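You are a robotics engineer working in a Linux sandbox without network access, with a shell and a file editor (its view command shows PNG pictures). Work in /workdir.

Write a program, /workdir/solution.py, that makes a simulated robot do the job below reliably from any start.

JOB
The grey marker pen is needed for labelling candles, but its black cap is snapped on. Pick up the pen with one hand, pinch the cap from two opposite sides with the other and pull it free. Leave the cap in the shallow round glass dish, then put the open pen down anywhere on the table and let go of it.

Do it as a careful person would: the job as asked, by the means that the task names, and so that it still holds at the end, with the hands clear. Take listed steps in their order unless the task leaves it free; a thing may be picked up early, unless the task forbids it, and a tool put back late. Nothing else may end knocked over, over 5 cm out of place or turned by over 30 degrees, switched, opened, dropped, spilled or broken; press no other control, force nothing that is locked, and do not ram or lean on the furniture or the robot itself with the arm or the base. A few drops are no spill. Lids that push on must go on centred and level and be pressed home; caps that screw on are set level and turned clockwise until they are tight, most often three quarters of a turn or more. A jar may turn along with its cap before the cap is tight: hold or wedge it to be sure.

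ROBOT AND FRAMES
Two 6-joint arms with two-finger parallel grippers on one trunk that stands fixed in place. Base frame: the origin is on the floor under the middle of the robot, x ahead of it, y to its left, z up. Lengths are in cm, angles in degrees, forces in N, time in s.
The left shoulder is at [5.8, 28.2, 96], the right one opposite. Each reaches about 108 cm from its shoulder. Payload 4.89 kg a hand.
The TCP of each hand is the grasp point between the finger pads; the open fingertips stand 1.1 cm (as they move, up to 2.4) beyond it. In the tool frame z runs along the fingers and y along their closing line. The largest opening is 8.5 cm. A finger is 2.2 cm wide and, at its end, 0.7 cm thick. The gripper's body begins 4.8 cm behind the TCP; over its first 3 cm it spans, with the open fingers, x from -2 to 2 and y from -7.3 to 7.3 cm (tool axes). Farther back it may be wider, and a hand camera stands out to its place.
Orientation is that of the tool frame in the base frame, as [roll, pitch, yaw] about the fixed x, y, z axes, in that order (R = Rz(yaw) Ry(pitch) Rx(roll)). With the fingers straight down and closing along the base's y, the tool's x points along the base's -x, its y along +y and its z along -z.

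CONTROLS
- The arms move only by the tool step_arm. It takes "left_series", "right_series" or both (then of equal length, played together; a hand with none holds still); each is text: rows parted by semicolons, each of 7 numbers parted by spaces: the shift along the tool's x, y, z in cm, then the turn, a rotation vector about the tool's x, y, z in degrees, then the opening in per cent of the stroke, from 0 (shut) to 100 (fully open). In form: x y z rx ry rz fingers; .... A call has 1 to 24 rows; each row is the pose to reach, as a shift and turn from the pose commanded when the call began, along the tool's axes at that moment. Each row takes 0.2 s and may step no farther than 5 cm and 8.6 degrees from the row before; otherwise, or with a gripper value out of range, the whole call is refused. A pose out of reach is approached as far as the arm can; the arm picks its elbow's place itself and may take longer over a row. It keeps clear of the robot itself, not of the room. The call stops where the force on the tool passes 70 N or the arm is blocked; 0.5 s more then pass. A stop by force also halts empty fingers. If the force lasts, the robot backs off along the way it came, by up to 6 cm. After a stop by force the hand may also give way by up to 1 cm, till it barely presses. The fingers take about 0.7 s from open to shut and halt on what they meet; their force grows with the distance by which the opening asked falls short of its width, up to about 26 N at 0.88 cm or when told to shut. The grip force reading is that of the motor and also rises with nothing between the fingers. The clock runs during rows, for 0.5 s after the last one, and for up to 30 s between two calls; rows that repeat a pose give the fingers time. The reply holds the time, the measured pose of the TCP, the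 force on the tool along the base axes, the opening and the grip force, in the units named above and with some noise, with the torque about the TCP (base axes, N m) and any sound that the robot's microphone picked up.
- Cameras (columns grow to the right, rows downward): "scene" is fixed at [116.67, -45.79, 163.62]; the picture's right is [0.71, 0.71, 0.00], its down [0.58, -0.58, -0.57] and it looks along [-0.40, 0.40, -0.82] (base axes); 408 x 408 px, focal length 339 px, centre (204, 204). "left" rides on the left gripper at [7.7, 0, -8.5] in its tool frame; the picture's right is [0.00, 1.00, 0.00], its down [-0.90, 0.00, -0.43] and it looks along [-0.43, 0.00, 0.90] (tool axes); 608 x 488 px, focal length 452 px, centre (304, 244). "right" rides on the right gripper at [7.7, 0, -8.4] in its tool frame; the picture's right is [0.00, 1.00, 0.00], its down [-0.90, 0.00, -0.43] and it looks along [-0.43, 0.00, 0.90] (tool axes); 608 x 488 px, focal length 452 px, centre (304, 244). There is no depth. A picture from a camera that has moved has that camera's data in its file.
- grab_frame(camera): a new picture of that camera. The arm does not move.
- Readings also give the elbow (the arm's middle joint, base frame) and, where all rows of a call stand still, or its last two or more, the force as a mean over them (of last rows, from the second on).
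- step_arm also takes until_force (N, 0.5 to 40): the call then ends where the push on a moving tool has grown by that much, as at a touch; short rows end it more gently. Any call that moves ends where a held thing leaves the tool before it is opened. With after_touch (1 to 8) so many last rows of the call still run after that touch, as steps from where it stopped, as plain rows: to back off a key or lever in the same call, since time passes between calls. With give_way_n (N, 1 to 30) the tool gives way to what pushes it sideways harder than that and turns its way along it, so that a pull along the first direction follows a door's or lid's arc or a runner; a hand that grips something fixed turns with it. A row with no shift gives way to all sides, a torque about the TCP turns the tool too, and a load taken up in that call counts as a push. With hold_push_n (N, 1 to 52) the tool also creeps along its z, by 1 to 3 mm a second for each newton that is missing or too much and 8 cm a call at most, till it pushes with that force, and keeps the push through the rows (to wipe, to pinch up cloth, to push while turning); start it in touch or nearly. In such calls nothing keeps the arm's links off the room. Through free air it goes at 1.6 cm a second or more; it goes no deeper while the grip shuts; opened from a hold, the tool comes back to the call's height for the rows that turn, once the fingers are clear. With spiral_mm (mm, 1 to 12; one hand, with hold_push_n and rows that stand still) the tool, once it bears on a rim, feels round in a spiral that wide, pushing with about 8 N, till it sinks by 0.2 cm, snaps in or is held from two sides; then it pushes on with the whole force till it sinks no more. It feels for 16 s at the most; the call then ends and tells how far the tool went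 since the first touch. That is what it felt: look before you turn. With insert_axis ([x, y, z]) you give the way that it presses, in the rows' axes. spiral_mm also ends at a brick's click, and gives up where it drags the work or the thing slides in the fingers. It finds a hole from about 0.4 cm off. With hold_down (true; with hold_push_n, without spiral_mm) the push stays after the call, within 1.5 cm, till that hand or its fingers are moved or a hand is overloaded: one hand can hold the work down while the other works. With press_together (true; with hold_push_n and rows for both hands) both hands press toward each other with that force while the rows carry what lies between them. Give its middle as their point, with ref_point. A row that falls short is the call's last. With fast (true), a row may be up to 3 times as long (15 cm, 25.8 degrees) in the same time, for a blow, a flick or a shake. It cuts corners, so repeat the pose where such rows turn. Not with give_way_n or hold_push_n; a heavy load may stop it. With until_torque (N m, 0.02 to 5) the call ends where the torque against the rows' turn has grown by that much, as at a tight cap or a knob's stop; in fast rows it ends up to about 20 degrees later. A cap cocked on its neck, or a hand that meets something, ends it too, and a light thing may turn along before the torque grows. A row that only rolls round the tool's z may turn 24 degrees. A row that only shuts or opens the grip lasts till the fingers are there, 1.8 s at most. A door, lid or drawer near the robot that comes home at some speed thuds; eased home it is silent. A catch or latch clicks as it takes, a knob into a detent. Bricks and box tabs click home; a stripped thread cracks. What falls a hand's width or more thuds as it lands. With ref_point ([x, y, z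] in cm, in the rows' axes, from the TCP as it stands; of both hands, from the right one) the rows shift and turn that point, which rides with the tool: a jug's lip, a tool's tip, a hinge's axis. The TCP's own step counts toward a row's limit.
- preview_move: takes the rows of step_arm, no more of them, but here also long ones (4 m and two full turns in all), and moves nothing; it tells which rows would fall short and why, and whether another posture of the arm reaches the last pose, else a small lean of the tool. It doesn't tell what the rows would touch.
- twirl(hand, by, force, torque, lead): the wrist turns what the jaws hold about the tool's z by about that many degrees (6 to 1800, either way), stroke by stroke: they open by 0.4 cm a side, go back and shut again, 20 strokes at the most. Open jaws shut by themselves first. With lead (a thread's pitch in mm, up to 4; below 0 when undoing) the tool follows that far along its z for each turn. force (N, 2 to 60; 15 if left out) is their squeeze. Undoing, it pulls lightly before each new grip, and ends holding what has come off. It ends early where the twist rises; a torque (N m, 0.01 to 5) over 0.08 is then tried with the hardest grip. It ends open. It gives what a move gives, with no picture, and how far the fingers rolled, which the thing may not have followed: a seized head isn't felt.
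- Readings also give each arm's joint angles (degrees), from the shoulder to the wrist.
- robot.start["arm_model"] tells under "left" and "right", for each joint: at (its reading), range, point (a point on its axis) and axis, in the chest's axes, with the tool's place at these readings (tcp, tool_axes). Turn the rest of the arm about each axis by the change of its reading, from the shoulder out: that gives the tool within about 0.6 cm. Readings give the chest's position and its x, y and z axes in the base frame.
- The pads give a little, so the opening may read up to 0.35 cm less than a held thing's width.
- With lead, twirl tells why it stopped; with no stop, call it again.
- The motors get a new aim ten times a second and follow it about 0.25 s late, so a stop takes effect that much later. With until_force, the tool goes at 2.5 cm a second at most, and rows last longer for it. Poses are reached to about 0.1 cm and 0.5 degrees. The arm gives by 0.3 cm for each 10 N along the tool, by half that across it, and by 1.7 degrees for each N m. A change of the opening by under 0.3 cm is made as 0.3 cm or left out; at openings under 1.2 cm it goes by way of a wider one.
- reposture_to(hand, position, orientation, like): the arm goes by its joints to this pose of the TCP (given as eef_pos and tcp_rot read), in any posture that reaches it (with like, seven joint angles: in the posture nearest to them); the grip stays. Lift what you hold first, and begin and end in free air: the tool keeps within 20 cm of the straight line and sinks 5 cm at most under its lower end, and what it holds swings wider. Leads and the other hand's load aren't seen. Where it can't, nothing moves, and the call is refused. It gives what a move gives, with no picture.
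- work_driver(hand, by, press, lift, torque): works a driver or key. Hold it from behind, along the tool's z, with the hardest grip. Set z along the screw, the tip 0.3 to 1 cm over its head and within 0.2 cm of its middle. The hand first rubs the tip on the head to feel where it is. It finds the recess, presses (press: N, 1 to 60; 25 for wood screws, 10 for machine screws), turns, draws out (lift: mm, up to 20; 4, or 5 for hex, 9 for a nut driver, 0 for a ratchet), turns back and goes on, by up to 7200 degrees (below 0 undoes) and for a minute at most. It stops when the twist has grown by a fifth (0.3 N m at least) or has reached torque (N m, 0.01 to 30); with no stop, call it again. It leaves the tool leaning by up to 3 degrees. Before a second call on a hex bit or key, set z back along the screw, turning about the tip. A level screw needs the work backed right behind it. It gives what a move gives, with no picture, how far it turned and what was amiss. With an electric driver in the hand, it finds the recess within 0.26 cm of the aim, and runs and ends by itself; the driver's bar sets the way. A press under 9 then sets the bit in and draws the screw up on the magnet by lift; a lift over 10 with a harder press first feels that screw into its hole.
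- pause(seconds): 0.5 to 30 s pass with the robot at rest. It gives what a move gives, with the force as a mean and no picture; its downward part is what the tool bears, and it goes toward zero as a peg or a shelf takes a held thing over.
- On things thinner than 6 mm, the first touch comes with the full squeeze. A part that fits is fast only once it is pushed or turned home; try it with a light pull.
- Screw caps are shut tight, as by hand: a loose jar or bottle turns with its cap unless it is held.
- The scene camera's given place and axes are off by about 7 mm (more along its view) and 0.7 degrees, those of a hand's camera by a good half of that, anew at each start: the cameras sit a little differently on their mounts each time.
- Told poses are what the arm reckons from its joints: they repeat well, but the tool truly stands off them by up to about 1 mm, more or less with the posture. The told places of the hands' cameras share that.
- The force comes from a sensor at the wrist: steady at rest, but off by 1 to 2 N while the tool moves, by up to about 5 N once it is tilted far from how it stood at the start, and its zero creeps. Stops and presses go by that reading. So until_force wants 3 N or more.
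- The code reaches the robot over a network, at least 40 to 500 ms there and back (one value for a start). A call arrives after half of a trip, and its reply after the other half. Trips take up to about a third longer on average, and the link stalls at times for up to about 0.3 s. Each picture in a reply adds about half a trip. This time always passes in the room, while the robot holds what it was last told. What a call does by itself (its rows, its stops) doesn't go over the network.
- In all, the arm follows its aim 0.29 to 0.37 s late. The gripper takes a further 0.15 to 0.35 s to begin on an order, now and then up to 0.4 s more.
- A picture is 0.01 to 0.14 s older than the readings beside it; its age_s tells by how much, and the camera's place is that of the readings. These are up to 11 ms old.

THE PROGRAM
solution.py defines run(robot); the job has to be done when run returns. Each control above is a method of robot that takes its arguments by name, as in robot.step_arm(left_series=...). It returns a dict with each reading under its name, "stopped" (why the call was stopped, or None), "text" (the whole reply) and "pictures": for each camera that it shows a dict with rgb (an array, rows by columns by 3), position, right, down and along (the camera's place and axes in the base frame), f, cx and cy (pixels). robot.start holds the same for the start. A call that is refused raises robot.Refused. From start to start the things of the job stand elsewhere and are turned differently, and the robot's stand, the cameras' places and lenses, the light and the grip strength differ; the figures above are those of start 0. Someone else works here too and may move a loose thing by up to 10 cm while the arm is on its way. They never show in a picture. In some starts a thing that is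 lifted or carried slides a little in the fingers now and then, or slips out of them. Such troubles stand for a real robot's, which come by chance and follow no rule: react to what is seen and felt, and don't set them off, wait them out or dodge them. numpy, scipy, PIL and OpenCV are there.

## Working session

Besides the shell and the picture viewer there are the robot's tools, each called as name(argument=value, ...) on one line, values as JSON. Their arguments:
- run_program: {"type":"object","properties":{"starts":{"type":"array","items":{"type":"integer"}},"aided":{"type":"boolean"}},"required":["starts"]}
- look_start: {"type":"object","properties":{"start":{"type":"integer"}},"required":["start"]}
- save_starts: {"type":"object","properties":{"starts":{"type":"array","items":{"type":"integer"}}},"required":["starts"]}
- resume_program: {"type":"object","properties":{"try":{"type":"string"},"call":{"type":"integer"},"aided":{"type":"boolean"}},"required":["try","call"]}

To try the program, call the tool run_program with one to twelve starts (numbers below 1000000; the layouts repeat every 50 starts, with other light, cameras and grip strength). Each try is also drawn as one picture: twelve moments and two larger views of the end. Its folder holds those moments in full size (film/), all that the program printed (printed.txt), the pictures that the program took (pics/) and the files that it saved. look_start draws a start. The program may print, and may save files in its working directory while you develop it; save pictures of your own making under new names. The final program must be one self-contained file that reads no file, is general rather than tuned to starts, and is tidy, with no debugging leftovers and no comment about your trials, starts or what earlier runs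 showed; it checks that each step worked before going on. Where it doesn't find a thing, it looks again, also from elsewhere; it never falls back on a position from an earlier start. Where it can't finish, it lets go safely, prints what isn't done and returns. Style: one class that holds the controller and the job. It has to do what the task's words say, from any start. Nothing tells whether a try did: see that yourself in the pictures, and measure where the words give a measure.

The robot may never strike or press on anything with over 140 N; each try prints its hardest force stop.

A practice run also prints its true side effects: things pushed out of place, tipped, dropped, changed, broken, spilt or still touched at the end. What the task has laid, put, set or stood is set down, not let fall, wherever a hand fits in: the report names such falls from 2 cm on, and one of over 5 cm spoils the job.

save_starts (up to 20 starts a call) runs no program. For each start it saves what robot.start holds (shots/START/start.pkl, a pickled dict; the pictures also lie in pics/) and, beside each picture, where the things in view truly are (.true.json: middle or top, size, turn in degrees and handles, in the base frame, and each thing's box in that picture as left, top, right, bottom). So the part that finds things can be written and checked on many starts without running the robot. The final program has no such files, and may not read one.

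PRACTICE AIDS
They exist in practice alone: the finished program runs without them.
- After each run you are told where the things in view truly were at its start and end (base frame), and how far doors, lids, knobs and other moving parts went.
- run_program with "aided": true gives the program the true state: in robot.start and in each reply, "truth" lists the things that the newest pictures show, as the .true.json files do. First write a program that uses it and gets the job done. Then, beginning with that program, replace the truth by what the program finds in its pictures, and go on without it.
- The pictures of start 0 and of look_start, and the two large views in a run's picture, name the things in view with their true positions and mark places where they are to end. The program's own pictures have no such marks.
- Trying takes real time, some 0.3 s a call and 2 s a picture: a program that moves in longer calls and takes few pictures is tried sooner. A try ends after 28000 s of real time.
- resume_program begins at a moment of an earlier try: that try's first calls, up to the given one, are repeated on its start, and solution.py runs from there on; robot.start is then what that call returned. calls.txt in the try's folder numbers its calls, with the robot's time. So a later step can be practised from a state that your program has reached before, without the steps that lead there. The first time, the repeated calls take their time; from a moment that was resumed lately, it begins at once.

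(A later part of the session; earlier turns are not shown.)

```bash
cd /workdir && cat dev/p2.py
```

```text
# ---------------------------------------------------------------------------------------------
# Pictures

def make_view(hand, picture, mount, shapes):
    """A picture with its camera's pose; its mask leaves out what the given balls hide."""
    rgb = np.asarray(picture["rgb"], np.uint8)
    axes = Rotation.from_matrix(np.column_stack([picture["right"], picture["down"], picture["along"]]))
    view = SimpleNamespace(hand=hand, told=(np.array(picture["position"]), axes.as_matrix()), f=picture["f"],
                           centre=np.array([picture["cx"], picture["cy"]]) - 0.5,
                           grey=cv2.cvtColor(rgb, cv2.COLOR_RGB2GRAY), mask=np.ones(rgb.shape[:2], np.uint8))
    remount(view, mount)
    for centres, radii, _ in shapes:
        depths = (centres - view.at) @ view.axes[:, 2]
        for pixel, radius, depth in zip(project(view, centres), radii, depths):
            if depth > radius + 2:
                cv2.circle(view.mask, tuple(int(p) for p in pixel), int(view.f * (radius + 0.15) / depth), 0, -1)
    log = np.log(cv2.GaussianBlur(rgb.astype(np.float32), (0, 0), 0.7) + 20)
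    view.light = log.mean(-1)
    view.level = np.percentile(view.light[::4, ::4], 75)
    view.tint = 2.5 * log - 2 * view.light[..., None]
    blue = log[..., 2] - (log[..., 0] + log[..., 1]) / 2
    view.blue = np.clip((blue - np.median(blue[view.light >= view.level]) - 0.1) / 0.15, 0, 1)
    return view


def remount(view, mount):
    """Correct the told pose of the camera by the shift and turn of its mount."""
    at, axes = view.told
    view.at = at + axes @ mount[:3]
    view.axes = axes @ Rotation.from_rotvec(mount[3:], degrees=True).as_matrix()


def project(view, points):
    local = (points - view.at) @ view.axes
    return local[..., :2] / np.maximum(local[..., 2:], 1e-3) * view.f + view.centre


def rays(view, pixels):
    flat = (pixels - view.centre) / view.f
    return np.concatenate([flat, np.ones_like(flat[..., :1])], -1) @ view.axes.T


def at_height(view, pixels, z):
    ray = rays(view, pixels)
    return view.at + ray * ((z - view.at[2]) / np.minimum(ray[..., 2], -1e-3))[..., None]


def plane_to_picture(view, z):
    lens = np.array([[view.f, 0, view.centre[0]], [0, view.f, view.centre[1]], [0, 0, 1]])
    return lens @ view.axes.T @ np.array([[1, 0, -view.at[0]], [0, 1, -view.at[1]], [0, 0, z - view.at[2]]])


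def warp(image, homography, shape):
    return cv2.warpPerspective(image, homography, shape[::-1], flags=cv2.INTER_LINEAR | cv2.WARP_INVERSE_MAP)


def from_above(view, image, cells, z):
    """The image as it falls on a level lattice of cells at height z."""
    (x, y), step = cells[0, 0], cells[1, 0, 0] - cells[0, 0, 0]
    return warp(image, plane_to_picture(view, z) @ [[0, step, x], [step, 0, y], [0, 0, 1]], cells.shape[:2])


def sample(image, pixels):
    """The image's values at any array of pixel places; zero outside it."""
    flat = pixels.reshape(-1, 2).astype(np.float32)
    table = np.pad(flat, ((0, -len(flat) % 1024), (0, 0))).reshape(-1, 1024, 2)
    values = cv2.remap(image, table, None, cv2.INTER_LINEAR).reshape((-1,) + image.shape[2:])
    return values[:len(flat)].reshape(pixels.shape[:-1] + image.shape[2:])


def gradient(image):
    return np.stack([cv2.Sobel(image, cv2.CV_32F, 1, 0), cv2.Sobel(image, cv2.CV_32F, 0, 1)], -1) / 8


def showing(views, point, count):
    """Some of the views that show the point: near ones, from directions as different as may be."""
    def worth(view):
        sight = unit(point - view.at)
        return min((length(sight - unit(point - other.at)) for other in chosen), default=1) / length(point - view.at)

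    views, chosen = [view for view in views if sample(view.mask, project(view, point))], []
    for _ in range(min(count, len(views))):
        chosen.append(max(views, key=worth))
    return chosen


def mount_shift(views, turn):
    """The camera's shift on its mount, from where the edges of the open fingers show."""
    edges = np.median([gradient(np.log(view.grey + np.float32(12))) for view in views], 0).astype(np.float32)
    camera = SimpleNamespace(told=(CAMERA_AT, CAMERA_AXES), f=views[0].f, centre=views[0].centre)
    remount(camera, np.r_[0, 0, 0, turn])
    outline = np.array([[(-1.1, 4.26, 0.4), (-1.1, 4.26, -1.6), (0, -1, 0)],
                        [(0.5, 4.26, 1.1), (-0.5, 4.26, 1.1), (0, -1, 0)],
                        [(0.93, 4.35, 0.93), (0.93, 4.9, 0.93), (1, 0, 1)]])
    first, last, outward = np.concatenate([outline, outline * [1, -1, 1]]).transpose(1, 0, 2)
    points = np.linspace(first, last, 12, axis=1)
    normal = unit(project(camera, last) - project(camera, first))[:, ::-1] * [1, -1]
    normal *= np.sign(dot(normal, project(camera, first + 0.1 * outward) - project(camera, first)))[:, None]
    shift = np.zeros(3)
    for reach, step, blur in ((1.2, 0.08, 2.5), (0.12, 0.015, 1.0)):
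        trials = shift + lattice([-reach] * 3, [reach + step / 2] * 3, step).reshape(-1, 3)
        pixels = project(camera, points - (trials @ CAMERA_AXES.T)[:, None, None])
        rise = dot(sample(cv2.GaussianBlur(edges, (0, 0), blur), pixels), normal[:, None])
        shift = trials[np.sqrt(np.maximum(rise, 0)).mean((1, 2)).argmax()]
    return shift


def calibrate(views):
    """How both cameras sit on their mounts: turns from matched features, shifts from the fingers."""
    def miss(one, two, first, second):
        baseline, ray = two.at - one.at, rays(two, second)
        plane, other_plane = np.cross(baseline, rays(one, first)), np.cross(baseline, ray)
        scale = np.hypot(length(plane @ two.axes[:, :2]), length(other_plane @ one.axes[:, :2]))
        return dot(plane, ray) * one.f / scale

    def misses(turns):
        mounts["left"][3:], mounts["right"][3:] = turns[:3], turns[3:]
        for view in views:
            remount(view, mounts[view.hand])
        return np.concatenate([miss(*pair) for pair in pairs] + [turns])

    sift, features, pairs = cv2.SIFT_create(900, contrastThreshold=0.02), [], []
    for view in views:
        spots, looks = sift.detectAndCompute(view.grey, view.mask)
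        if len(spots) >= 8:
            features.append((view, np.array([spot.pt for spot in spots]) - 0.25, looks))
    for (one, spots, looks), (two, other_spots, other_looks) in itertools.combinations(features, 2):
        if 4 < length(one.at - two.at) < 40:
            nearest = cv2.BFMatcher().knnMatch(looks, other_looks, 2)
            matches = [a for a, b in nearest if a.distance < 0.7 * b.distance]
            first, second = spots[[m.queryIdx for m in matches]], other_spots[[m.trainIdx for m in matches]]
            near = np.abs(miss(one, two, first, second)) < 15
            if near.sum() >= 8:
                pairs.append((one, two, first[near], second[near]))
    mounts, turns = {hand: np.zeros(6) for hand in OTHER}, np.zeros(6)
    for scale in (1.5, 0.5, 0.4):
        for hand, mount in mounts.items():
            mount[:3] = mount_shift([view for view in views if view.hand == hand], mount[3:])
        turns = least_squares(misses, turns, loss="cauchy", f_scale=scale, max_nfev=12).x
        misses(turns)
    return mounts


def edge_points(view, views, scale=0.67, window=(7, 7)):
    """Where the view's edges lie in the room, by sweeping a level plane through its neighbours."""
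    def texture(of):
        grey = cv2.GaussianBlur(of.grey.astype(np.float32), (0, 0), 0.6)
        grey = np.log(cv2.resize(grey, None, fx=scale, fy=scale, interpolation=cv2.INTER_AREA) + 25)
        mask = cv2.resize(of.mask, grey.shape[::-1], interpolation=cv2.INTER_NEAREST)
        detail = grey - cv2.GaussianBlur(grey, (0, 0), 2.5)
        return grey, mask, mask * detail / np.sqrt(cv2.blur(detail ** 2, window) + 0.008 ** 2)

    grey, mask, own = texture(view)
    strength = length(gradient(grey))
    edge = (strength > np.maximum(0.016, 0.7 * cv2.dilate(strength, None))) & (cv2.erode(mask, np.ones((9, 9))) > 0)
    index = np.flatnonzero(edge)
    pixels = (np.argwhere(edge)[:, ::-1] + 0.5) / scale - 0.5
    neighbours = sorted(views, key=lambda other: length(other.at - view.at))[1:5]
    shrink = np.array([[scale, 0, scale / 2 - 0.5], [0, scale, scale / 2 - 0.5], [0, 0, 1]])
    heights = view.at[2] - 1 / np.linspace(1 / (view.at[2] - 40), 1 / max(view.at[2] - 106, 16), 90)
    match = np.empty((len(heights), len(neighbours), len(index)), np.float32)
    for n, other in enumerate(neighbours):
        pattern = texture(other)[2]
        for k, z in enumerate(heights):
            link = shrink @ plane_to_picture(other, z) @ np.linalg.inv(shrink @ plane_to_picture(view, z))
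            seen = warp(pattern, link, own.shape)
            power = cv2.blur(seen * seen, window).ravel()[index] + 0.1
            match[k, n] = cv2.blur(seen * own, window).ravel()[index] / np.sqrt(power)
    match = np.sort(match, 1)[:, -2:].mean(1) / np.sqrt(cv2.blur(own * own, window).ravel()[index] + 0.1)
    levels, level = np.arange(len(heights)), match[1:-1].argmax(0) + 1
    below, best, above = (match[level + k, np.arange(len(index))] for k in (-1, 0, 1))
    rival = np.where(np.abs(levels[:, None] - level) > 4, match, 0).max(0)
    sure = (best > 0.65) & (best > rival + 0.08) & (best > np.maximum(below, above))
    level = level + 0.5 * (below - above) / np.minimum(below - 2 * best + above, -1e-6)
    return at_height(view, pixels[sure], np.interp(level[sure], levels, heights))


def point_cloud(views):
    """The edge points on which at least three views agree."""
    clouds = [edge_points(view, views) for view in views]
    points = np.concatenate(clouds)
    votes = sum(cKDTree(cloud).query(points, distance_upper_bound=0.45)[0] < 1 for cloud in clouds)
    return points[(votes >= 3) & (points > MAP_LOW).all(1) & (points < MAP_HIGH).all(1)]


def peaks(scores, apart, count):
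    """The indices of the highest scores that lie some cells apart."""
    tops = np.argwhere((scores == ndimage.maximum_filter(scores, 2 * apart + 1)) & (scores > 0))
    return sorted(map(tuple, tops), key=lambda index: -scores[index])[:count]


def table_height(points):
    """The lowest height at which many of the points lie."""
    counts, heights = np.histogram(points[:, 2], np.arange(MAP_LOW[2], MAP_HIGH[2], 0.2))
    counts = ndimage.gaussian_filter1d(counts, 1.5)
    return heights[min(index for index, in peaks(counts - counts.max() / 2, 2, 9))]


def rim_scores(views, centres):
    """How clearly the views show the dish's rim, a thin dark ring, around each of these centres."""
    spokes, found, seen = heading(np.arange(0, 360, 6), 0), 0, 25
    for view in views:
        rings = [project(view, centres[:, None] + spokes * (DISH_RADII[1] + d)) for d in (-0.3, 0, 0.3)]
        inner, middle, outer = (sample(view.light, ring) for ring in rings)
        clear = sample(view.mask, rings[0]) * sample(view.mask, rings[2])
        found += (np.tanh(np.maximum(np.minimum(inner, outer) - middle, 0) / 0.07) * clear).sum(1)
        seen += clear.sum(1)
    return found / seen


def find_rim(views, low, high, z, doubt):
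    """The centre of the dish's rim, within a rectangle and at height z give or take `doubt`, and its score."""
    step = 0.15
    cells = lattice(low, high, step)

    def moved(image, offset):
        return cv2.warpAffine(image, np.c_[np.eye(2), offset[1::-1] / step], image.shape[::-1])

    maps = [(from_above(view, view.light, cells, z),
             from_above(view, cv2.erode(view.mask, np.ones((9, 9)), borderValue=0), cells, z)) for view in views]
    maps = [(light, mask) for light, mask in maps if mask.any()]
    votes = np.zeros(cells.shape[:2], np.float32)
    for spoke in heading(np.arange(0, 180, 9), 0):
        line, seen = np.zeros_like(votes), 0.5
        for light, mask in maps:
            dip = np.minimum(moved(light, 0.3 * spoke), moved(light, -0.3 * spoke)) - light
            line += np.tanh(np.maximum(dip, 0) / 0.07) * mask
            seen += mask
        line = np.minimum(cv2.dilate(line / seen, np.ones((2, 2))), 0.55)
        votes += moved(line, DISH_RADII[1] * spoke) + moved(line, -DISH_RADII[1] * spoke)
    fits = [(None, 0.0)]
    for index in peaks(votes, 12, 4):
        near = showing(views, np.r_[cells[index], z], 8) or views[:8]
        fits.append(climb(lambda c: rim_scores(near, c), np.r_[cells[index], z], (0.15, 0.15, doubt), 6, 150))
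    return max(fits, key=lambda fit: fit[1])


def pen_scores(views, middles, axes, span, blur):
    """How well the views show this part of the pen at each place of the cap's middle and each axis.

    The cap and the nib are dark; the barrel is light, has an outline and bears blue letters.
    """
    middles, axes = middles[:, None], axes[:, None]

    def along(first, last, count):
        return middles + axes * np.linspace(first, last, count)[:, None]

    found, seen = 0, 1.0
    for view in views:
        def read(image, points):
            pixels = project(view, points)
            return sample(image, pixels), sample(view.mask, pixels)

        def rise(image, points, offset):
            (outer, outer_clear), (inner, inner_clear) = read(image, points + offset), read(image, points - offset)
            return outer - inner, outer_clear * inner_clear

        def dark_border(points, offset):
            step, clear = rise(view.light, points, offset)
            return np.tanh(step / 0.6), clear

        def outline(points, offset):
            step, clear = rise(view.tint, points, offset)
            runs = step.reshape(len(step), -1, 3, 3).mean(2)
            return np.repeat(np.tanh(length(runs) / 0.15), 3, 1), clear

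        def end(t, outward, radius, bend):
            """Three points on the curved line where a part ends."""
            bulge = bend * radius * np.abs(slant) * lengthen * np.array([[0.87], [1], [0.87]])
            return along(t, t, 1) + side * radius * np.array([[-0.5], [0], [0.5]]) + axes * bulge, \
                outward * axes * gap * lengthen

        sight = unit(along(np.mean(span), 0, 1) - view.at)
        side, slant = unit(np.cross(axes, sight)), dot(axes, sight)[..., None]
        gap = np.maximum(blur, 1.3 * length(along(np.mean(span), 0, 1) - view.at)[..., None] / view.f)
        lengthen = 1 / np.sqrt(1.01 - slant ** 2)
        cues = []
        if span == BARREL:
            cues += [dark_border(along(-0.1, 0.7, 3) + s * side * 0.15, s * side * (gap + 0.1)) for s in (1, -1)]
        else:
            tip, mouth = span[0], span[0] + CAP[1] - CAP[0]
            cues += [dark_border(along(tip + 0.65, mouth - 0.15, 6) + s * side * PEN_RADIUS, s * side * gap)
                     for s in (1, -1)]
            cues.append(dark_border(*end(tip, -1, 0.42, -1)))
            cues.append(dark_border(*end(mouth, 1, PEN_RADIUS, 1 if span == CAP else np.sign(slant))))
            tone, clear = read(view.light, along(tip + 0.65, mouth - 0.35, 6))
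            cues.append((np.clip((view.level - 0.6 - tone) / 0.4, -1, 1), clear))
        if span != CAP:
            for first, last in ((2.2, 6.6), (7.0, 11.2)):
                cues += [outline(along(first, last, 9) + s * side * 0.52, s * side * gap * 0.8) for s in (1, -1)]
            cues.append(outline(*end(BARREL[1], 1, 0.38, 1)))
            tone, clear = read(view.light, along(2.2, 11.2, 12))
            cues.append((np.clip((tone - view.level + 0.9) / 0.4, -1, 1), clear))
            letters = along(3.1, 6.1, 8)
            blue = np.array([read(view.blue, letters + side * d)[0] for d in (-0.35, 0, 0.35, -0.65 - gap, 0.65 + gap)])
            cues.append((1.5 * (blue[:3].max(0) - blue[3:].max(0)), read(view.light, letters)[1]))
        found += sum((value * clear).mean(1) for value, clear in cues)
        seen += sum(0.7 * clear.mean(1) + 0.3 for _, clear in cues)
    return found / seen


def fit_pen(views, pen, span, spread, normal):
    """The pose near this one that fits the views best, and its score; it leans to the plane of `normal`."""
    def score(ends):
        middles, axes = ends[:, :3], unit(ends[:, 3:] - ends[:, :3])
        return pen_scores(views, middles, axes, span, blur) - 0.08 * np.tanh(np.abs(axes @ normal) / 0.15)

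    ends = np.r_[pen[:3], pen[:3] + span[1] * heading(*pen[3:])]
    for blur, share in ((0.35, 1.0), (0.17, 0.45), (0.09, 0.2)):
        ends, _ = climb(score, ends, np.full(6, share * spread), 8)
    axis = unit(ends[3:] - ends[:3])
    return np.r_[ends[:3], yaw_dip(axis)], pen_scores(views, ends[None, :3], axis[None], span, 0.17)[0]


def find_part(views, low, high, heights, span):
    """The pose and score of a part of the pen that lies within a rectangle and these heights."""
    cells, yaws = lattice(low, high, 0.25), np.arange(0, 180, 15)
    patch, kernels = lattice((-3, -3), (3.1, 3.1), 0.25), []
    for yaw in yaws:
        along, aside = np.abs(patch @ heading(yaw, 0)[:2]), np.abs(patch @ heading(yaw + 90, 0)[:2])
        inside = (along < 1.6) & (aside < 0.4)
        around = (along < 2.9) & (aside < 1.4) & ((aside > 0.85) | (along > 2.2))
        kernels.append(inside / inside.sum() - around / around.sum())
    if span == BARREL:
        marks, offset, least = [view.blue * view.mask for view in views], 4.6, 0.1
    else:
        marks = [np.clip((view.level - 0.45 - view.light) / 0.5, 0, 1).astype(np.float32) * view.mask for view in views]
        offset, least = 0, 0.3
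    fits, scores = [(None, 0.0)], []
    for z in heights:
        count = np.sum([from_above(view, view.mask, cells, z) for view in views], 0)
        mark = sum(from_above(view, mark, cells, z) for view, mark in zip(views, marks)) / np.maximum(count, 2)
        scores.append([cv2.filter2D(mark.astype(np.float32), -1, kernel) for kernel in kernels])
    scores = np.array(scores)
    for index in peaks(scores.max((0, 1)) - least, 6, 6):
        level, turn = np.unravel_index(scores[..., index[0], index[1]].argmax(), scores.shape[:2])
        spot = np.r_[cells[index], heights[level]]
        near = showing(views, spot, 8)
        if len(near) >= 2:
            turns = yaws[turn] + np.r_[-12:13:3, 168:193:3]
            middles = spot - offset * heading(turns, 0)
            best = pen_scores(near, middles, heading(turns, 0), span, 0.35).argmax()
            fits.append(fit_pen(near, np.r_[middles[best], turns[best], 0], span, 0.4, UP))
    return max(fits, key=lambda fit: fit[1])
```

```bash
cd /workdir && sed -n 1,380p dev/p3.py
```

```text
# ---------------------------------------------------------------------------------------------
# The controller and the job

class Uncapper:
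    """Does the job with two arms. A step that fails raises RuntimeError, which says what is amiss."""

    def __init__(self, robot):
        self.robot, self.reading = robot, robot.start
        chest, models = np.array(robot.start["chest position"]), robot.start["arm_model"]
        self.arms = {hand: SimpleNamespace(side=side, base=chest + models[hand]["point"][0],
                                           limits=np.array(models[hand]["range"])[JOINTS])
                     for hand, side in (("left", -1), ("right", 1))}
        self.opening = dict.fromkeys(OTHER, STROKE)
        self.load = dict.fromkeys(OTHER)
        self.mounts = {hand: np.zeros(6) for hand in OTHER}
        self.table = self.dish = self.points = self.distances = self.bare = None
        self.lying, self.misses = {}, Counter()
        self.surveys = 0
        self.steps = [("the cap is not pulled off", self.uncap), ("the cap is not in the dish", self.deliver_cap),
                      ("the open pen is not put down", self.put_pen_down)]

    # Readings ----------------------------------------------------------------------------------

    def pose(self, hand):
        axes = Rotation.from_euler("xyz", self.reading[hand + "_tcp_rot"], degrees=True).as_matrix()
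        return np.array(self.reading[hand + "_eef_pos"]), axes

    def joints(self, hand):
        return np.array(self.reading[hand + "_joint angles"])[JOINTS]

    def width(self, hand):
        return float(np.clip(self.reading[hand + "_gripper_width"], 0, STROKE))

    def shape(self, hand, load=None):
        return robot_shape(self.arms[hand], self.joints(hand), self.width(hand), load)

    def held_pose(self, hand):
        """The pose of the part in this hand: the cap's middle, yaw and dip."""
        (tcp, axes), load = self.pose(hand), self.load[hand]
        return np.r_[tcp + axes @ load.at, yaw_dip(axes @ load.axis)]

    def hold(self, hand, pen, span, grip):
        """Note that this hand holds that part of the pen, which has the given pose."""
        self.load[hand] = as_load(pen, span, grip, *self.pose(hand))

    def holder(self, *spans):
        return next((hand for hand, load in self.load.items() if load and load.span in spans), None)

    def holds(self, hand, grip):
        """Whether the hand holds its load with about this grip."""
        now = self.load[hand] and self.load[hand].grip
        return bool(now) and abs(now.spot - grip.spot) < 1.5 and abs(now.lean - grip.lean) < 45

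    def look(self, hand):
        picture = self.robot.grab_frame(camera=hand)["pictures"][hand]
        return make_view(hand, picture, self.mounts[hand], [self.shape(each) for each in OTHER])

    # The room ----------------------------------------------------------------------------------

    def draw_map(self, pen, span):
        """Turn the edge points, less the dish and this part of the pen, into two maps of distances.

        One tells how far the clutter is, the other how far the bare table goes on.
        """
        halo = np.where(self.points[:, 2] > pen[2] - 0.3, 3.0, 1.7)
        points = self.points = self.points[cKDTree(stretch(pen, span)).query(self.points)[0] > halo]
        in_dish = (length(points[:, :2] - self.dish[:2]) < DISH_RADII[1] + 0.8) & (points[:, 2] < self.table + 3)
        points[in_dish, 2] = self.table
        cells = ((points - MAP_LOW) / CELL).astype(int)
        size = ((MAP_HIGH - MAP_LOW) / CELL).astype(int)
        tops = np.zeros(size[:2])
        np.maximum.at(tops, tuple(cells[:, :2].T), points[:, 2])
        patches = ndimage.label(ndimage.binary_dilation(tops > 0), np.ones((3, 3)))[0]
        tops[np.bincount(patches.ravel())[patches] < 40] = 0
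        solid = np.where(tops > self.table + 1, tops, 0)[..., None] > MAP_LOW[2] + CELL * (np.arange(size[2]) + 0.25)
        self.distances = ndimage.distance_transform_edt(~solid, sampling=CELL)
        top = cv2.fillConvexPoly(np.zeros(size[:2], np.uint8), cv2.convexHull(cv2.findNonZero(np.uint8(tops > 0))), 1)
        self.bare = ndimage.distance_transform_edt((top > 0) & (tops == 0), sampling=CELL)

    @staticmethod
    def read_map(grid, points):
        cells = (points[..., :grid.ndim] - MAP_LOW[:grid.ndim]) / CELL - 0.5
        return ndimage.map_coordinates(grid, np.moveaxis(cells, -1, 0), order=1, mode="nearest")

    def floor(self, points):
        """The height of the table, or of the dish, under these points."""
        radius = length(points[..., :2] - self.dish[:2])
        return self.table + np.interp(radius, [*DISH_RADII, 4.8, 5.2], [*DISH_HEIGHTS, DISH_HEIGHTS[1], 0])

    def bare_spot(self):
        """A roomy spot of the table, not far from the robot's middle."""
        cells = lattice(MAP_LOW[:2], MAP_HIGH[:2], CELL)
        worth = np.minimum(self.bare, 8) - 0.08 * cells[..., 0] - 0.08 * np.abs(cells[..., 1])
        return cells[np.unravel_index(worth.argmax(), worth.shape)]

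    # Planning ----------------------------------------------------------------------------------

    def crowding(self, hand, q, width, load, rival=None, landing=False):
        """The cost of postures: it grows as the arm nears the room, the other arm or its limits.

        On landing, the fingertips and the load may come down on the table or the dish.
        """
        arm = self.arms[hand]
        centres, radii, wishes = robot_shape(arm, q, width, load)
        others, other_radii, _ = rival or self.shape(OTHER[hand], self.load[OTHER[hand]])
        near, others = centres.astype(np.float32), np.swapaxes(others, -1, -2).astype(np.float32)
        squares = dot(near, near)[..., None] + (others ** 2).sum(-2, keepdims=True) - 2 * near @ others
        gaps = (np.sqrt(np.abs(squares)) - other_radii.astype(np.float32)).min(-1) - radii - 0.6
        if self.distances is not None:
            heights = centres[..., 2] - self.floor(centres) - radii + 2 * landing * (radii < 1)
            gaps = np.minimum(gaps, np.minimum(self.read_map(self.distances, centres) - radii, 1.5 * heights))
        play = np.minimum(q - arm.limits[:, 0], arm.limits[:, 1] - q).min(-1)
        play = np.minimum(play, 55 - np.abs(q[..., 4] - 90))
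        room = np.concatenate([gaps / wishes, (play[..., None] - 1)], -1)
        unease = np.exp(-np.maximum(room, 0))
        return (unease + 4 * unease ** 5).sum(-1) + BLOCKED * ((room < 0).any(-1) + np.maximum(-room, 0).sum(-1))

    def pose_cost(self, hand, tcps, axes, width, load, **options):
        """The cost of going to some poses, which lie along the last but one axis of `tcps`."""
        q, slack = inverse(self.arms[hand], tcps, axes)
        costs = self.crowding(hand, q, width, load, **options) + np.exp(-np.maximum(slack, 0))
        costs += BLOCKED * (slack < 0.25) * (1.25 - slack) + BLOCKED * (np.abs(q[..., 5] - q[..., :1, 5]) > 150)
        return costs.max(-1) + 0.3 * costs.mean(-1) + length(q[..., 0, :] - self.joints(hand)) / 200

    def approach_cost(self, hand, tcp, axes, width, rival):
        """The cost of closing in on a grip."""
        tcps = tcp[:, None] - axes[:, None, :, 2] * np.array([[0], [2], [STANDOFF]])
        return self.pose_cost(hand, tcps, axes[:, None], width, None, rival=rival, landing=True)

    def settle(self, tcp, axes, width, load):
        """The place straight below or above at which the fingertips or the load touch down."""
        balls = tool_shape(width, load)
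        balls = balls[balls[:, 3] < 1]
        centres = tcp[..., None, :] + balls[:, :3] @ np.swapaxes(axes, -1, -2)
        return tcp - UP * (centres[..., 2] - self.floor(centres) - balls[:, 3]).min(-1)[..., None]

    def landing(self, hand, load, pen, roll):
        """The pose that sets the load down from this pose, and the cost of that."""
        tcp, axes = carry_pose(load, pen, roll)
        low = self.settle(tcp, axes, 2.0, load)
        tcps = low[:, None] + UP * np.array([[0], [2], [STANDOFF]])
        middle = low + axes @ (load.at + np.mean(load.span) * load.axis)
        fall = middle[:, 2] - self.floor(middle) - PEN_RADIUS
        cost = self.pose_cost(hand, tcps, axes[:, None], SNUG, load, landing=True)
        return low, axes, cost + 2 * fall + BLOCKED * (fall > 1.6)

    @staticmethod
    def cheapest(cost, starts, spread, what, most=BLOCKED):
        """The cheapest choice found from these starts, as arrays of one value each."""
        plans = [climb(lambda trials: -cost(*trials.T), start, spread, 22, 240) for start in starts]
        choice, score = max(plans, key=lambda plan: plan[1])
        if -score >= most:
            raise RuntimeError("there is no room or reach to " + what)
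        return choice[:, None]

    def spilling(self, hand, axes):
        """The cost of pointing the pen down so steeply that a loose cap might slide off."""
        if self.holder(HUNG) != hand:
            return np.zeros(axes.shape[:-2])
        return BLOCKED * np.maximum(-yaw_dip(axes @ self.load[hand].axis)[1] - SAFE_SLOPE, 0)

    def plan_look(self, hand, pen, span, inward, distance):
        """Two poses from which the hand's camera has a free view of a stretch, one from either side."""
        others, radii, _ = self.shape(OTHER[hand])
        points, sides = stretch(pen, span)[::2], np.array([1, -1])
        offsets = others - points[:, None]
        aim = span[inward < 0] + inward * min(distance / 3, (span[1] - span[0]) / 2)

        def poses(tilt, fan, lean, back, yaw):
            turn = np.stack([0 * yaw] * 3 + [yaw, 0 * yaw], -1)
            grip = Grip(aim, inward, lean[:, None], -back[:, None])
            return grip_pose((pen + turn)[:, None], grip, tilt[:, None] - fan[:, None] * sides)

        def cost(tilt, fan, lean, back, yaw):
            tcps, axes = poses(tilt, fan, lean, back, yaw)
            sights = (tcps + axes @ CAMERA_AT)[:, :, None] - points
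            ahead = np.clip(np.einsum("nvpk,pbk->nvpb", unit(sights), offsets), 0, None)
            hidden = (dot(offsets, offsets) - ahead ** 2 < (radii + 0.3) ** 2).any(-1)
            lines = points[:, None] + sights[..., None, :] * np.linspace(0.15, 0.7, 8)[:, None]
            hidden |= self.read_map(self.distances, lines).min(-1) < 0.3
            awkward = (tilt / 40) ** 2 + ((fan - 30 + distance / 3) / 7) ** 2 + (yaw / 12) ** 2
            awkward += np.hypot(1, (lean - 35) / 8) + np.hypot(1, (back - distance) / 2)
            total = self.pose_cost(hand, tcps, axes, OPEN, self.load[hand]) + self.spilling(hand, axes).max(-1)
            return total + 10 * hidden.mean((1, 2)) + awkward

        starts = [(0, 25, 35, distance, 0), (0, 20, 75, 25, 0)]
        tcps, axes = poses(*self.cheapest(cost, starts, (30, 5, 12, 4, 8), "look closely"))
        return zip(tcps[0], axes[0])

    def plan_grip(self, hand, pen, wish, width, freedom):
        """A grip, its pose and its cost; `freedom` scales how far it may depart from the wished one."""
        rival = self.shape(OTHER[hand])

        def choice(tilt, spot, lean, depth):
            grip = Grip(wish.spot + spot, wish.inward, wish.lean + lean, wish.depth + depth)
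            tcp, axes = grip_pose(pen, grip, tilt)
            lowest = np.maximum(self.settle(tcp, axes, 1.0, None), self.settle(tcp, axes, width, None))
            lift = np.maximum(lowest[..., 2] + 0.1 - tcp[..., 2], 0)
            return grip, tcp + lift[..., None] * UP, axes, lift

        def cost(tilt, spot, lean, depth):
            grip, tcp, axes, lift = choice(tilt, spot, lean, depth)
            overlap = grip.depth * np.cos(np.radians(grip.lean)) + np.abs(np.sin(np.radians(grip.lean))) - lift
            departure = (spot / 0.35) ** 2 + (lean / 15) ** 2 + ((depth - lift) / 0.25) ** 2
            total = self.approach_cost(hand, tcp, axes, width, rival) + (tilt / 40) ** 2 + departure / freedom ** 2
            return total + BLOCKED * (overlap < 0)

        spread = (25, freedom / 3, 15 * freedom, freedom / 4)
        best = self.cheapest(cost, [(0, 0, 0, 0)], spread, "take hold")
        return *choice(*best[:, 0])[:3], cost(*best)[0]

    def plan_handover(self, giver, grip):
        """The pose in which one hand holds the pen low over bare table for the other's grip."""
        taker, load = OTHER[giver], self.load[giver]

        def cost(x, y, z, yaw, dip, roll, tilt):
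            pen = np.stack([x, y, z, yaw, dip], -1)
            (tcp, axes), (other_tcp, other_axes) = carry_pose(load, pen, roll), grip_pose(pen, grip, tilt)
            q = inverse(self.arms[giver], tcp, axes)[0][:, None]
            other_q = inverse(self.arms[taker], other_tcp, other_axes)[0][:, None]
            rival = robot_shape(self.arms[giver], q, 1.0, None)
            tcps = tcp[:, None] - axes[:, None, :, 2] * np.array([[0], [STANDOFF]])
            total = self.pose_cost(giver, tcps, axes[:, None], OPEN, load,
                                   rival=robot_shape(self.arms[taker], other_q, OPEN, None))
            tcps = other_tcp[:, None] + np.stack([0 * tcp, -STANDOFF * other_axes[..., 2],
                                                  -PULL * grip.inward * heading(yaw, dip)], 1)
            total += self.pose_cost(taker, tcps, other_axes[:, None], OPEN, None, rival=rival)
            total += 6 * np.exp(-self.read_map(self.bare, stretch(pen, PEN)) / 3).mean(-1)
            return total + 0.15 * (z - self.table) + (tilt / 20) ** 2 + (dip / 10) ** 2 + BLOCKED * (np.abs(dip) > 15)

        starts = [(*self.bare_spot(), self.table + 12, yaw, 0, 0, 0) for yaw in (-135, -45, 45, 135)]
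        choice = self.cheapest(cost, starts, (6, 8, 6, 30, 5, 30, 15), "pass the pen")[:, 0]
        return carry_pose(load, choice[:5], choice[5])

    def plan_laying(self, hand):
        """The pose that lays the hand's load flat on bare table."""
        load, now = self.load[hand], self.held_pose(hand)

        def pen(x, y, yaw):
            return np.stack([x, y, self.table + 0 * x, yaw, 0 * x], -1)

        def cost(x, y, yaw, roll):
            bare = self.read_map(self.bare, stretch(pen(x, y, yaw), PEN)).min(-1)
            total = self.landing(hand, load, pen(x, y, yaw), roll)[2]
            return total + 10 * np.exp(-bare / 3) + BLOCKED * (bare < 1) + (roll / 10) ** 2

        starts = [(*self.bare_spot(), now[3] + turn, 0) for turn in (-60, 60, 180)]
        x, y, yaw, roll = self.cheapest(cost, starts, (6, 8, 40, 5), "lay " + NAMES[load.span] + " down")
        tcp, axes, _ = self.landing(hand, load, pen(x, y, yaw), roll)
        return tcp[0], axes[0]

    def plan_placing(self, hand, load, most):
        """The poses above the dish and in it with which the held cap is set down."""
        def cap(x, y, yaw, dip):
            return np.stack([x, y, self.table + 0 * x, yaw, dip], -1)

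        def cost(x, y, yaw, dip, roll):
            toppling = heading(yaw, 0) * (CAP[1] * np.sign(dip) * (np.cos(np.radians(dip)) - 1))[:, None]
            out = length((stretch(cap(x, y, yaw, 0 * dip), CAP) + toppling[:, None] - self.dish)[..., :2]).max(-1)
            return self.landing(hand, load, cap(x, y, yaw, dip), roll)[2] + (out - CAP[1]) ** 2 + BLOCKED * (out > 3.4)

        bearing = yaw_dip(self.dish - self.arms[hand].base)[0]
        starts = [(*self.dish[:2], bearing + turn, 15, -0.7 * turn) for turn in (-40, -15, 15, 40)]
        x, y, yaw, dip, roll = self.cheapest(cost, starts, (0.7, 0.7, 12, 12, 15), "set the cap in the dish", most)
        tcp, axes, _ = self.landing(hand, load, cap(x, y, yaw, dip), roll)
        return [(tcp[0] + STANDOFF * UP, axes[0]), (tcp[0], axes[0])]

    def plan_tipping(self, hand):
        """Poses that bring the loose cap low over the dish and tip the pen till the cap slides off."""
        load = self.load[hand]

        def poses(x, y, yaw, roll, low, slope, back):
            zero = 0 * x
            heights = np.stack([low + 5, low, zero + 1, zero + 1.1, zero + 1.2], -1)
            slopes = np.stack([zero + SAFE_SLOPE - 2, zero + SAFE_SLOPE + 3, slope, zero + 37, zero + 44], -1)
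            yaw = yaw[..., None] + 0 * slopes
            tips = np.stack(np.broadcast_arrays(x[..., None], y[..., None], self.table + 0.4 + heights), -1)
            tips -= heading(yaw, 0) * (back[..., None] * [0, 0, 0, 0.4, 1])[..., None]
            pens = np.concatenate([tips + heading(yaw, slopes) * load.span[0], np.stack([yaw + 180, -slopes], -1)], -1)
            return carry_pose(load, pens, roll[..., None])

        def cost(x, y, yaw, roll, low, slope, back):
            landing = np.stack([x, y], -1) - heading(yaw, 0)[:, :2] * (0.8 + 0.4 * back[:, None])
            out = length(landing - self.dish[:2])
            total = self.pose_cost(hand, *poses(x, y, yaw, roll, low, slope, back), 1.0, load, landing=True)
            total += 1.5 * out ** 2 + back ** 2 + (roll / 15) ** 2 + low / 2 + np.exp((slope - 30) / 2.5)
            return total + BLOCKED * ((out > 3.2) | (slope > 36) | (slope < SAFE_SLOPE + 4) | (low < 1.2))

        bearing = yaw_dip(self.dish - self.arms[hand].base)[0]
        starts = [(*self.dish[:2], bearing + turn, 0, 4, 29, 0) for turn in (-20, 0, 20)]
        tcps, axes = poses(*self.cheapest(cost, starts, (1, 1, 10, 10, 2, 3, 0.7), "tip the cap into the dish"))
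        return list(zip(tcps[0], axes[0]))

    def plan_path(self, hand, goal):
        """Joint angles along a curve to the goal that keeps clear of everything."""
        start, load = self.joints(hand), self.load[hand]
        width = max(self.width(hand), self.opening[hand])

        def curve(bends, count):
            t = np.linspace(0, 1, count)[:, None]
            bends = bends[..., None, :]
            return start + t * (goal - start) + 3 * t * (1 - t) * ((1 - t) * bends[..., :6] + t * bends[..., 6:])

        def cost(*bends):
            bends = np.stack(bends, -1)
            q = curve(bends, count)[:, 1:-1]
            costs = self.crowding(hand, q, width, load)
            if load:
                tcps, axes, _ = forward(self.arms[hand], q)
                costs += 0.03 * (tcps[..., 2] - self.table) + self.spilling(hand, axes)
            return costs.max(-1) + costs.mean(-1) + dot(bends, bends) / 3000

        count = int(np.clip(np.abs(goal - start).max() / 4, 10, 26))
        bends = np.zeros(12)
        if cost(*bends[:, None])[0] > 2:
            bends = self.cheapest(cost, [bends], [8, 12, 12, 12, 10, 10] * 2, "move the %s arm" % hand)[:, 0]
        return curve(bends, 200)

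    # Moving ------------------------------------------------------------------------------------

    def send(self, hand, tcps, axes, **options):
        """One call of step_arm through these poses; notes and raises the loss of a load."""
        tcp, frame = self.pose(hand)
        turns = Rotation.from_matrix(frame.T @ axes).as_rotvec(degrees=True)
        rows = np.c_[(tcps - tcp) @ frame, turns, np.full(len(tcps), 100 * self.opening[hand] / STROKE)]
        series = "; ".join(" ".join("%.3f" % value for value in row) for row in rows)
        self.reading = self.robot.step_arm(**{hand + "_series": series}, **options)
        for each, load in self.load.items():
            if load and self.width(each) < 0.45:
                x, y, _, yaw, _ = self.held_pose(each)
                self.lying[BARREL if load.span == HUNG else load.span] = np.r_[x, y, self.table + PEN_RADIUS, yaw, 0]
                self.load[each] = None
                raise RuntimeError("%s has slipped from the %s hand" % (NAMES[load.span], each))

    def follow(self, hand, tcps, axes, step, **options):
        """Play a finely sampled path, easing in and out; gives whether an awaited touch ended it."""
        turns = np.degrees(Rotation.from_matrix(axes[1:] @ np.swapaxes(axes[:-1], 1, 2)).magnitude())
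        effort = np.r_[0, np.cumsum(np.maximum(length(np.diff(tcps, axis=0)) / step, turns / 6.5) + 1e-9)]
        calls = int(effort[-1] / 19) + 1
        share = effort[-1] / calls
        paces = np.r_[0.4, np.ones(int(share)), 0.45, 0.15]
        for call in range(calls):
            rows = np.searchsorted(effort, share * (call + np.cumsum(paces) / paces.sum()) - 1e-6)
            self.send(hand, tcps[rows], axes[rows], **options)
            stopped, leant = self.reading["stopped"], "leant on" in self.reading["text"]
            if stopped and options and not leant:
                return True
            misses = length(tcps - self.pose(hand)[0])
            if stopped or leant or misses[rows[-1]] > 1.5:
                rows = np.searchsorted(effort, effort[misses.argmin()] - np.arange(0.5, 3, 0.5))
                self.send(hand, tcps[rows], axes[rows])
                raise RuntimeError("the %s arm was held up" % hand)
        return False

    def straight(self, hand, tcp, axes=None, step=2.0, **options):
        start, frame = self.pose(hand)
        turn = np.zeros(3) if axes is None else Rotation.from_matrix(frame.T @ axes).as_rotvec()
        t = np.linspace(0, 1, 200)[:, None]
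        frames = frame @ Rotation.from_rotvec(t * turn).as_matrix()
        return self.follow(hand, start + t * (tcp - start), frames, step, **options)

    def shift(self, hand, offset, step=2.0):
        self.straight(hand, self.pose(hand)[0] + offset, None, step)

    def swing(self, hand, q):
        """Move through free air to these joint angles."""
        tcps, axes, _ = forward(self.arms[hand], self.plan_path(hand, q))
        self.follow(hand, tcps, axes, 1.6 if self.holder(HUNG) == hand else 3.5)

    def travel(self, hand, tcp, axes):
        self.swing(hand, inverse(self.arms[hand], tcp, axes)[0])

    def fingers(self, hand, opening):
        self.opening[hand] = opening
        tcp, axes = self.pose(hand)
        self.send(hand, tcp[None], axes[None])

    def let_go(self, hand, away=None):
```

```bash
cd /workdir && sed -n 381,740p dev/p3.py
```

```text
        """Open a little, so that what was held settles between the fingers, then wider, and leave."""
        self.load[hand] = None
        self.fingers(hand, self.width(hand) + 0.7)
        self.fingers(hand, 2.6)
        self.shift(hand, STANDOFF * (-self.pose(hand)[1][:, 2] if away is None else away))

    # Looking -----------------------------------------------------------------------------------

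    def sweep(self, hand):
        """Pictures of the table along both arcs, from other places at each survey."""
        views, phase = [], (0, 0.4, -0.4)[self.surveys % 3]
        if not self.load[hand]:
            self.fingers(hand, STROKE)
        for step, *postures in ARCS:
            for k in range(-5, 6):
                self.swing(hand, np.r_[(k + phase) * step, postures[k % 2]] * [1, 1, 1, 1, 1, self.arms[hand].side])
                views.append(self.look(hand))
        self.swing(hand, REST)
        return views

    def survey(self, span=None):
        """Search the table for the dish and a part of the pen; with two empty hands, also map it."""
        hands = [hand for hand in OTHER if hand != self.holder(HUNG)]
        for hand in hands:
            self.swing(hand, REST)
        views = [view for hand in hands for view in self.sweep(hand)]
        self.surveys += 1
        if not any(self.load.values()):
            self.mounts = calibrate(views)
            self.points = point_cloud(views)
            self.table = table_height(self.points)
        if self.dish_shift(views, (70, -60), (135, 50), 0.2) is None:
            raise RuntimeError("the dish is not to be seen")
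        self.table = (self.table + self.dish[2] - DISH_HEIGHTS[1]) / 2
        if span:
            pen, score = find_part(views, (66, -55), (126, 50), self.table + HEIGHTS, span)
            if score < 0.6:
                raise RuntimeError(NAMES[span] + " is not to be seen")
            self.lying[span] = pen
            self.draw_map(pen, span)

    def dish_shift(self, views, low, high, doubt=0):
        """Find the dish within a rectangle; gives how far that is from its last place, or None.

        At its last place a faint match is enough.
        """
        z = self.table + DISH_HEIGHTS[1] if doubt else self.dish[2]
        dish, score = find_rim(views, low, high, z, doubt)
        shift = np.inf if dish is None or self.dish is None else length(dish - self.dish)
        if score < (0.15 if shift < 1 else 0.38):
            return None
        self.dish = dish
        return shift

    def look_at(self, hand, pen, span, inward, distance):
        if not self.load[hand]:
            self.fingers(hand, OPEN)
        views = []
        for tcp, axes in self.plan_look(hand, pen, span, inward, distance):
            self.travel(hand, tcp, axes)
            views.append(self.look(hand))
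        return views

    def inspect_lying(self, hand, span, inward):
        """Measure a lying part from near by; if it is not there, search for it from farther off."""
        for _ in range(3):
            expected = self.lying.pop(span)
            views = self.look_at(hand, expected, span, inward, NEAR)
            pen, score = fit_pen(views, expected, span, 0.7, UP)
            if score > 0.68 and length(stretch(pen, span) - stretch(expected, span)).max() < 3:
                self.lying[span] = pen
                return pen
            views += self.look_at(hand, expected, span, inward, FAR)
            pen, score = find_part(views, expected[:2] - 22, expected[:2] + 22, self.table + HEIGHTS, span)
            if score < 0.6:
                break
            self.lying[span] = pen
        raise RuntimeError(NAMES[span] + " is not where it was")

    def inspect_held(self, giver, inward):
        """Measure how the pen sits in one hand, with the other hand's camera."""
        load, expected = self.load[giver], self.held_pose(giver)
        views = self.look_at(OTHER[giver], expected, load.span, inward, NEAR)
        for spread in (0.6, 2.0):
            pen, score = fit_pen(views, expected, load.span, spread, self.pose(giver)[1][:, 1])
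            if score > 0.65:
                self.hold(giver, pen, load.span, load.grip)
                return pen
        raise RuntimeError("the pen is not to be seen in the %s hand" % giver)

    def inspect_dish(self, hand):
        """Measure the dish's place, following it if it has been moved; gives the last views."""
        for distance in (NEAR, FAR, FAR):
            bearing = yaw_dip(self.dish - self.arms[hand].base)[0]
            views = self.look_at(hand, np.r_[self.dish, bearing, 0], (-4, 4), 1, distance)
            shift = self.dish_shift(views, self.dish[:2] - 17, self.dish[:2] + 17)
            if shift is not None and shift < 3:
                return views
        self.survey()
        raise RuntimeError("the dish has been moved")

    def hover(self, hand, plan):
        """Go to the first of some poses planned for the dish, and see that it is still there."""
        for _ in range(3):
            poses = plan()
            self.travel(hand, *poses[0])
            shift = self.dish_shift([self.look(hand)], self.dish[:2] - 13, self.dish[:2] + 13)
            if shift is None:
                self.inspect_dish(hand)
            elif shift < 0.6:
                return poses[1:]
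        raise RuntimeError("the dish does not stay where it was seen")

    # Handling ----------------------------------------------------------------------------------

    def pinch(self, hand, tcp, axes):
        """Close in on a grip from the standoff and shut the fingers; withdraws if that fails."""
        opening = self.opening[hand]
        self.straight(hand, tcp - 3 * axes[:, 2], axes)
        self.straight(hand, tcp, axes, 0.5, until_force=5)
        if length(self.pose(hand)[0] - tcp) < 0.6:
            self.fingers(hand, 0)
            if 0.6 < self.width(hand) < 1.7:
                return
        self.fingers(hand, opening)
        self.straight(hand, tcp - STANDOFF * axes[:, 2], axes)
        raise RuntimeError("the %s hand has missed its grip" % hand)

    def pick(self, hand, span, wish):
        pen = self.inspect_lying(hand, span, wish.inward)
        grip, tcp, axes, _ = self.plan_grip(hand, pen, wish, SNUG, 1.0)
        self.travel(hand, tcp - STANDOFF * axes[:, 2], axes)
        self.fingers(hand, SNUG)
        view = self.look(hand)
        seen, score = fit_pen([view], pen, span, 0.4, UP)
        if score < 0.5 or length(project(view, stretch(seen, span)) - project(view, stretch(pen, span))).mean() > 20:
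            raise RuntimeError(NAMES[span] + " has been moved")
        self.misses[hand, wish] += 1
        self.pinch(hand, tcp, axes)
        self.misses.clear()
        self.hold(hand, self.lying.pop(span), span, grip)
        self.shift(hand, 5 * UP, 1.0)

    def fetch(self, span, options):
        """Pick a part up with the best of these hands and grips; the earlier ones are preferred."""
        if span not in self.lying:
            self.survey(span)
        costs = {}
        for rank, (hand, wish) in enumerate(options):
            with contextlib.suppress(RuntimeError):
                cost = self.plan_grip(hand, self.lying[span], wish, SNUG, 1.0)[3]
                costs[hand, wish] = cost + 8 * np.sqrt(rank) + 6 * self.misses[hand, wish]
        if not costs:
            del self.lying[span]
            raise RuntimeError(NAMES[span] + " is out of reach")
        hand, wish = min(costs, key=costs.get)
        if self.load[hand]:
            self.pass_on(hand, self.clear_grip(self.load[hand].grip))
        elif not self.load[OTHER[hand]]:
            self.swing(OTHER[hand], REST)
        self.pick(hand, span, wish)

    def present(self, giver, wish):
        """Hold the pen out for the other hand's grip; gives the pen's pose, and that hand's."""
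        self.travel(giver, *self.plan_handover(giver, wish))
        pen = self.inspect_held(giver, wish.inward)
        return pen, *self.plan_grip(OTHER[giver], pen, wish, OPEN, 0.1)[1:3]

    def join(self, giver, wish):
        """Grip the pen with the other hand too."""
        taker = OTHER[giver]
        pen, tcp, axes = self.present(giver, wish)
        self.travel(taker, tcp - STANDOFF * axes[:, 2], axes)
        self.pinch(taker, tcp, axes)
        self.hold(taker, pen, self.load[giver].span, wish)

    def pass_on(self, giver, wish):
        self.join(giver, wish)
        self.let_go(giver)
        self.swing(giver, REST)

    @staticmethod
    def clear_grip(*taken):
        """A grip on the barrel that is clear of these."""
        return next(grip for grip in (MIDDLE_GRIP, FRONT_GRIP, REAR_GRIP)
                    if all(abs(grip.spot - other.spot) > 3 for other in taken))

    def regrip(self, hand, wish):
        """Pass the pen to and fro till this hand holds it with this grip."""
        while not self.holds(hand, wish):
            holder = self.holder(PEN, HUNG, BARREL)
            now = self.load[holder].grip
            if holder == hand:
                self.pass_on(holder, self.clear_grip(now, wish))
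            else:
                self.pass_on(holder, wish if abs(now.spot - wish.spot) > 3 else FRONT_GRIP)

    def set_down(self, hand, tcp, axes):
        """Lower the load from the standoff above this pose till it touches, and let go."""
        self.straight(hand, tcp + UP, axes, 1.5)
        touched = self.straight(hand, tcp - 2.5 * UP, axes, 0.25, until_force=3)
        if not touched:
            self.straight(hand, tcp + STANDOFF * UP, axes)
            raise RuntimeError("there is nothing under the %s hand" % hand)
        self.shift(hand, 0.1 * UP)
        self.lying[self.load[hand].span] = self.held_pose(hand)
        self.let_go(hand, UP)

    def lay(self, hand):
        tcp, axes = self.plan_laying(hand)
        self.travel(hand, tcp + STANDOFF * UP, axes)
        self.set_down(hand, tcp, axes)

    def reaches_dish(self, hand, load):
        try:
            self.plan_placing(hand, load, 14)
        except RuntimeError:
            return False
        return True

    def place_cap(self, hand):
        self.set_down(hand, *self.hover(hand, lambda: self.plan_placing(hand, self.load[hand], 20))[0])

    def hang_cap(self, hand):
        """Slide the cap back over the nib, feeling for its seat, and leave it there unsnapped."""
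        holder = OTHER[hand]
        if length(self.held_pose(hand)[:3] - self.held_pose(holder)[:3]) > PULL + 1:
            pen, tcp, axes = self.present(holder, self.load[hand].grip)
            self.travel(hand, tcp - PULL * heading(*pen[3:]), axes)
        axes = turned("ZY", *self.held_pose(holder)[3:])
        for k in range(20):
            seat = self.pose(hand)[0] + self.held_pose(holder)[:3] - self.held_pose(hand)[:3]
            seat += 0.13 * np.sqrt(k) * axes[:, 1:] @ heading(137.5 * k, 0)[:2]
            self.straight(hand, seat - 2.7 * axes[:, 0], None, 0.8)
            touched = self.straight(hand, seat + axes[:, 0], None, 0.2, until_force=4)
            contact = self.pose(hand)[0]
            if touched and (seat - contact) @ axes[:, 0] < 0.45:
                self.straight(hand, contact - 0.9 * axes[:, 0], None, 0.3)
                self.straight(hand, contact - 0.15 * axes[:, 0], None, 0.2)
                self.load[holder].span = HUNG
                self.let_go(hand)
                self.swing(hand, REST)
                return
            self.straight(hand, seat - 2.7 * axes[:, 0], None, 0.8)
        self.straight(hand, seat - (PULL + 2) * axes[:, 0])
        raise RuntimeError("the cap does not go over the nib")

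    def tip_cap(self):
        """Carry the loose cap to the dish on the nib, and let it slide off onto the bottom."""
        self.regrip("right", END_GRIP)
        for tcp, axes in self.hover("right", lambda: self.plan_tipping("right")):
            self.straight("right", tcp, axes, 0.8)
        self.load["right"].span = BARREL
        self.shift("right", 3 * heading(*self.held_pose("right")[3:]), 0.6)
        self.shift("right", STANDOFF * UP)

    # The job -----------------------------------------------------------------------------------

    def uncap(self):
        """Pick the pen up, pinch the cap with the other hand and pull it free.

        For a dish within the fingers' reach the right hand gets the cap, else the pen's rear end.
        """
        if not self.holder(PEN) and PEN not in self.lying:
            self.survey(PEN)
        level = np.zeros(5)
        near = self.reaches_dish("right", as_load(level, CAP, CAP_GRIP, *grip_pose(level, CAP_GRIP, 0)))
        holder, puller = ("left", "right") if near else ("right", "left")
        if not self.holder(PEN):
            self.fetch(PEN, [(holder, REAR_GRIP), (puller, TIP_GRIP), (puller, REAR_GRIP), (holder, TIP_GRIP)])
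        self.regrip("left", REAR_GRIP if near else TIP_GRIP)
        self.join("left", CAP_GRIP if near else END_GRIP)
        self.shift(puller, -PULL * heading(*self.held_pose(puller)[3:]), 0.4)
        self.load[puller].span, self.load[holder].span = CAP, BARREL

    def fetch_barrel(self):
        if not self.holder(BARREL):
            grips = (MIDDLE_GRIP, MIDDLE_GRIP._replace(inward=-1), REAR_GRIP)
            self.fetch(BARREL, [(hand, grip) for hand in OTHER if not self.load[hand] for grip in grips])

    def in_dish(self, cap):
        return length(stretch(cap, CAP)[:, :2] - self.dish[:2]).max() < DISH_RADII[1] and cap[2] < self.table + 2

    def deliver_cap(self):
        """Leave the cap in the dish. One beyond the fingers' reach gets it from the tip of the pen."""
        if not self.holder(CAP, HUNG):
            if CAP not in self.lying:
                self.survey(CAP)
                if self.in_dish(self.lying[CAP]):
                    return
            hands = sorted(OTHER, key=lambda hand: (bool(self.load[hand]), hand == "left"))
            self.fetch(CAP, [(hand, grip) for hand in hands for grip in (CAP_GRIP, CAP_GRIP._replace(spot=0.25, inward=-1))])
        hand = self.holder(CAP)
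        if hand and self.reaches_dish(hand, self.load[hand]):
            self.place_cap(hand)
        else:
            if hand:
                self.fetch_barrel()
                self.hang_cap(hand)
            hand = "right"
            self.tip_cap()
        self.lying.pop(CAP, None)
        views = self.inspect_dish(hand)
        cap, score = find_part(views, self.dish[:2] - 7, self.dish[:2] + 7, self.table + np.array([0.7, 1.3]), CAP)
        if score < 0.55 or not self.in_dish(cap):
            raise RuntimeError("the cap is not to be seen in the dish")

    def put_pen_down(self):
        """Lay the open pen on the table and see that it stays there."""
        self.fetch_barrel()
        hand = self.holder(BARREL)
        if self.holds(hand, END_GRIP):
            self.pass_on(hand, MIDDLE_GRIP)
            hand = OTHER[hand]
        self.swing(OTHER[hand], REST)
        inward = self.load[hand].grip.inward
        self.lay(hand)
        if self.inspect_lying(hand, BARREL, inward)[2] > self.table + 1.5:
            raise RuntimeError("the open pen does not lie on the table")
        self.swing(hand, REST)

    def regroup(self):
        """After a setback, leave the pen to one hand and get both hands into free air."""
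        if all(load and load.span != CAP for load in self.load.values()):
            self.let_go("right")
        for hand, load in self.load.items():
            if self.crowding(hand, self.joints(hand), self.width(hand), load) >= BLOCKED:
                self.shift(hand, 2 * UP - 4 * self.pose(hand)[1][:, 2], 1.0)

    def give_up(self):
        """Lay down what is held, withdraw, and say what is not done."""
        for hand in OTHER:
            with contextlib.suppress(RuntimeError, self.robot.Refused):
                if self.load[hand]:
                    self.lay(hand)
                self.swing(hand, REST)
        print("Not done: " + "; ".join(lack for lack, _ in self.steps) + ".")

    def work(self):
        """Take the steps in turn; after a setback, take the step again from how things then are."""
        setbacks = 0
        while self.steps and setbacks < 14 and self.surveys < 6:
            try:
                self.steps[0][1]()
                self.steps.pop(0)
            except (RuntimeError, self.robot.Refused) as setback:
                print("Setback: %s." % setback)
                setbacks += 1
                with contextlib.suppress(RuntimeError, self.robot.Refused):
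                    self.regroup()
        if self.steps:
            self.give_up()


def run(robot):
    Uncapper(robot).work()
```

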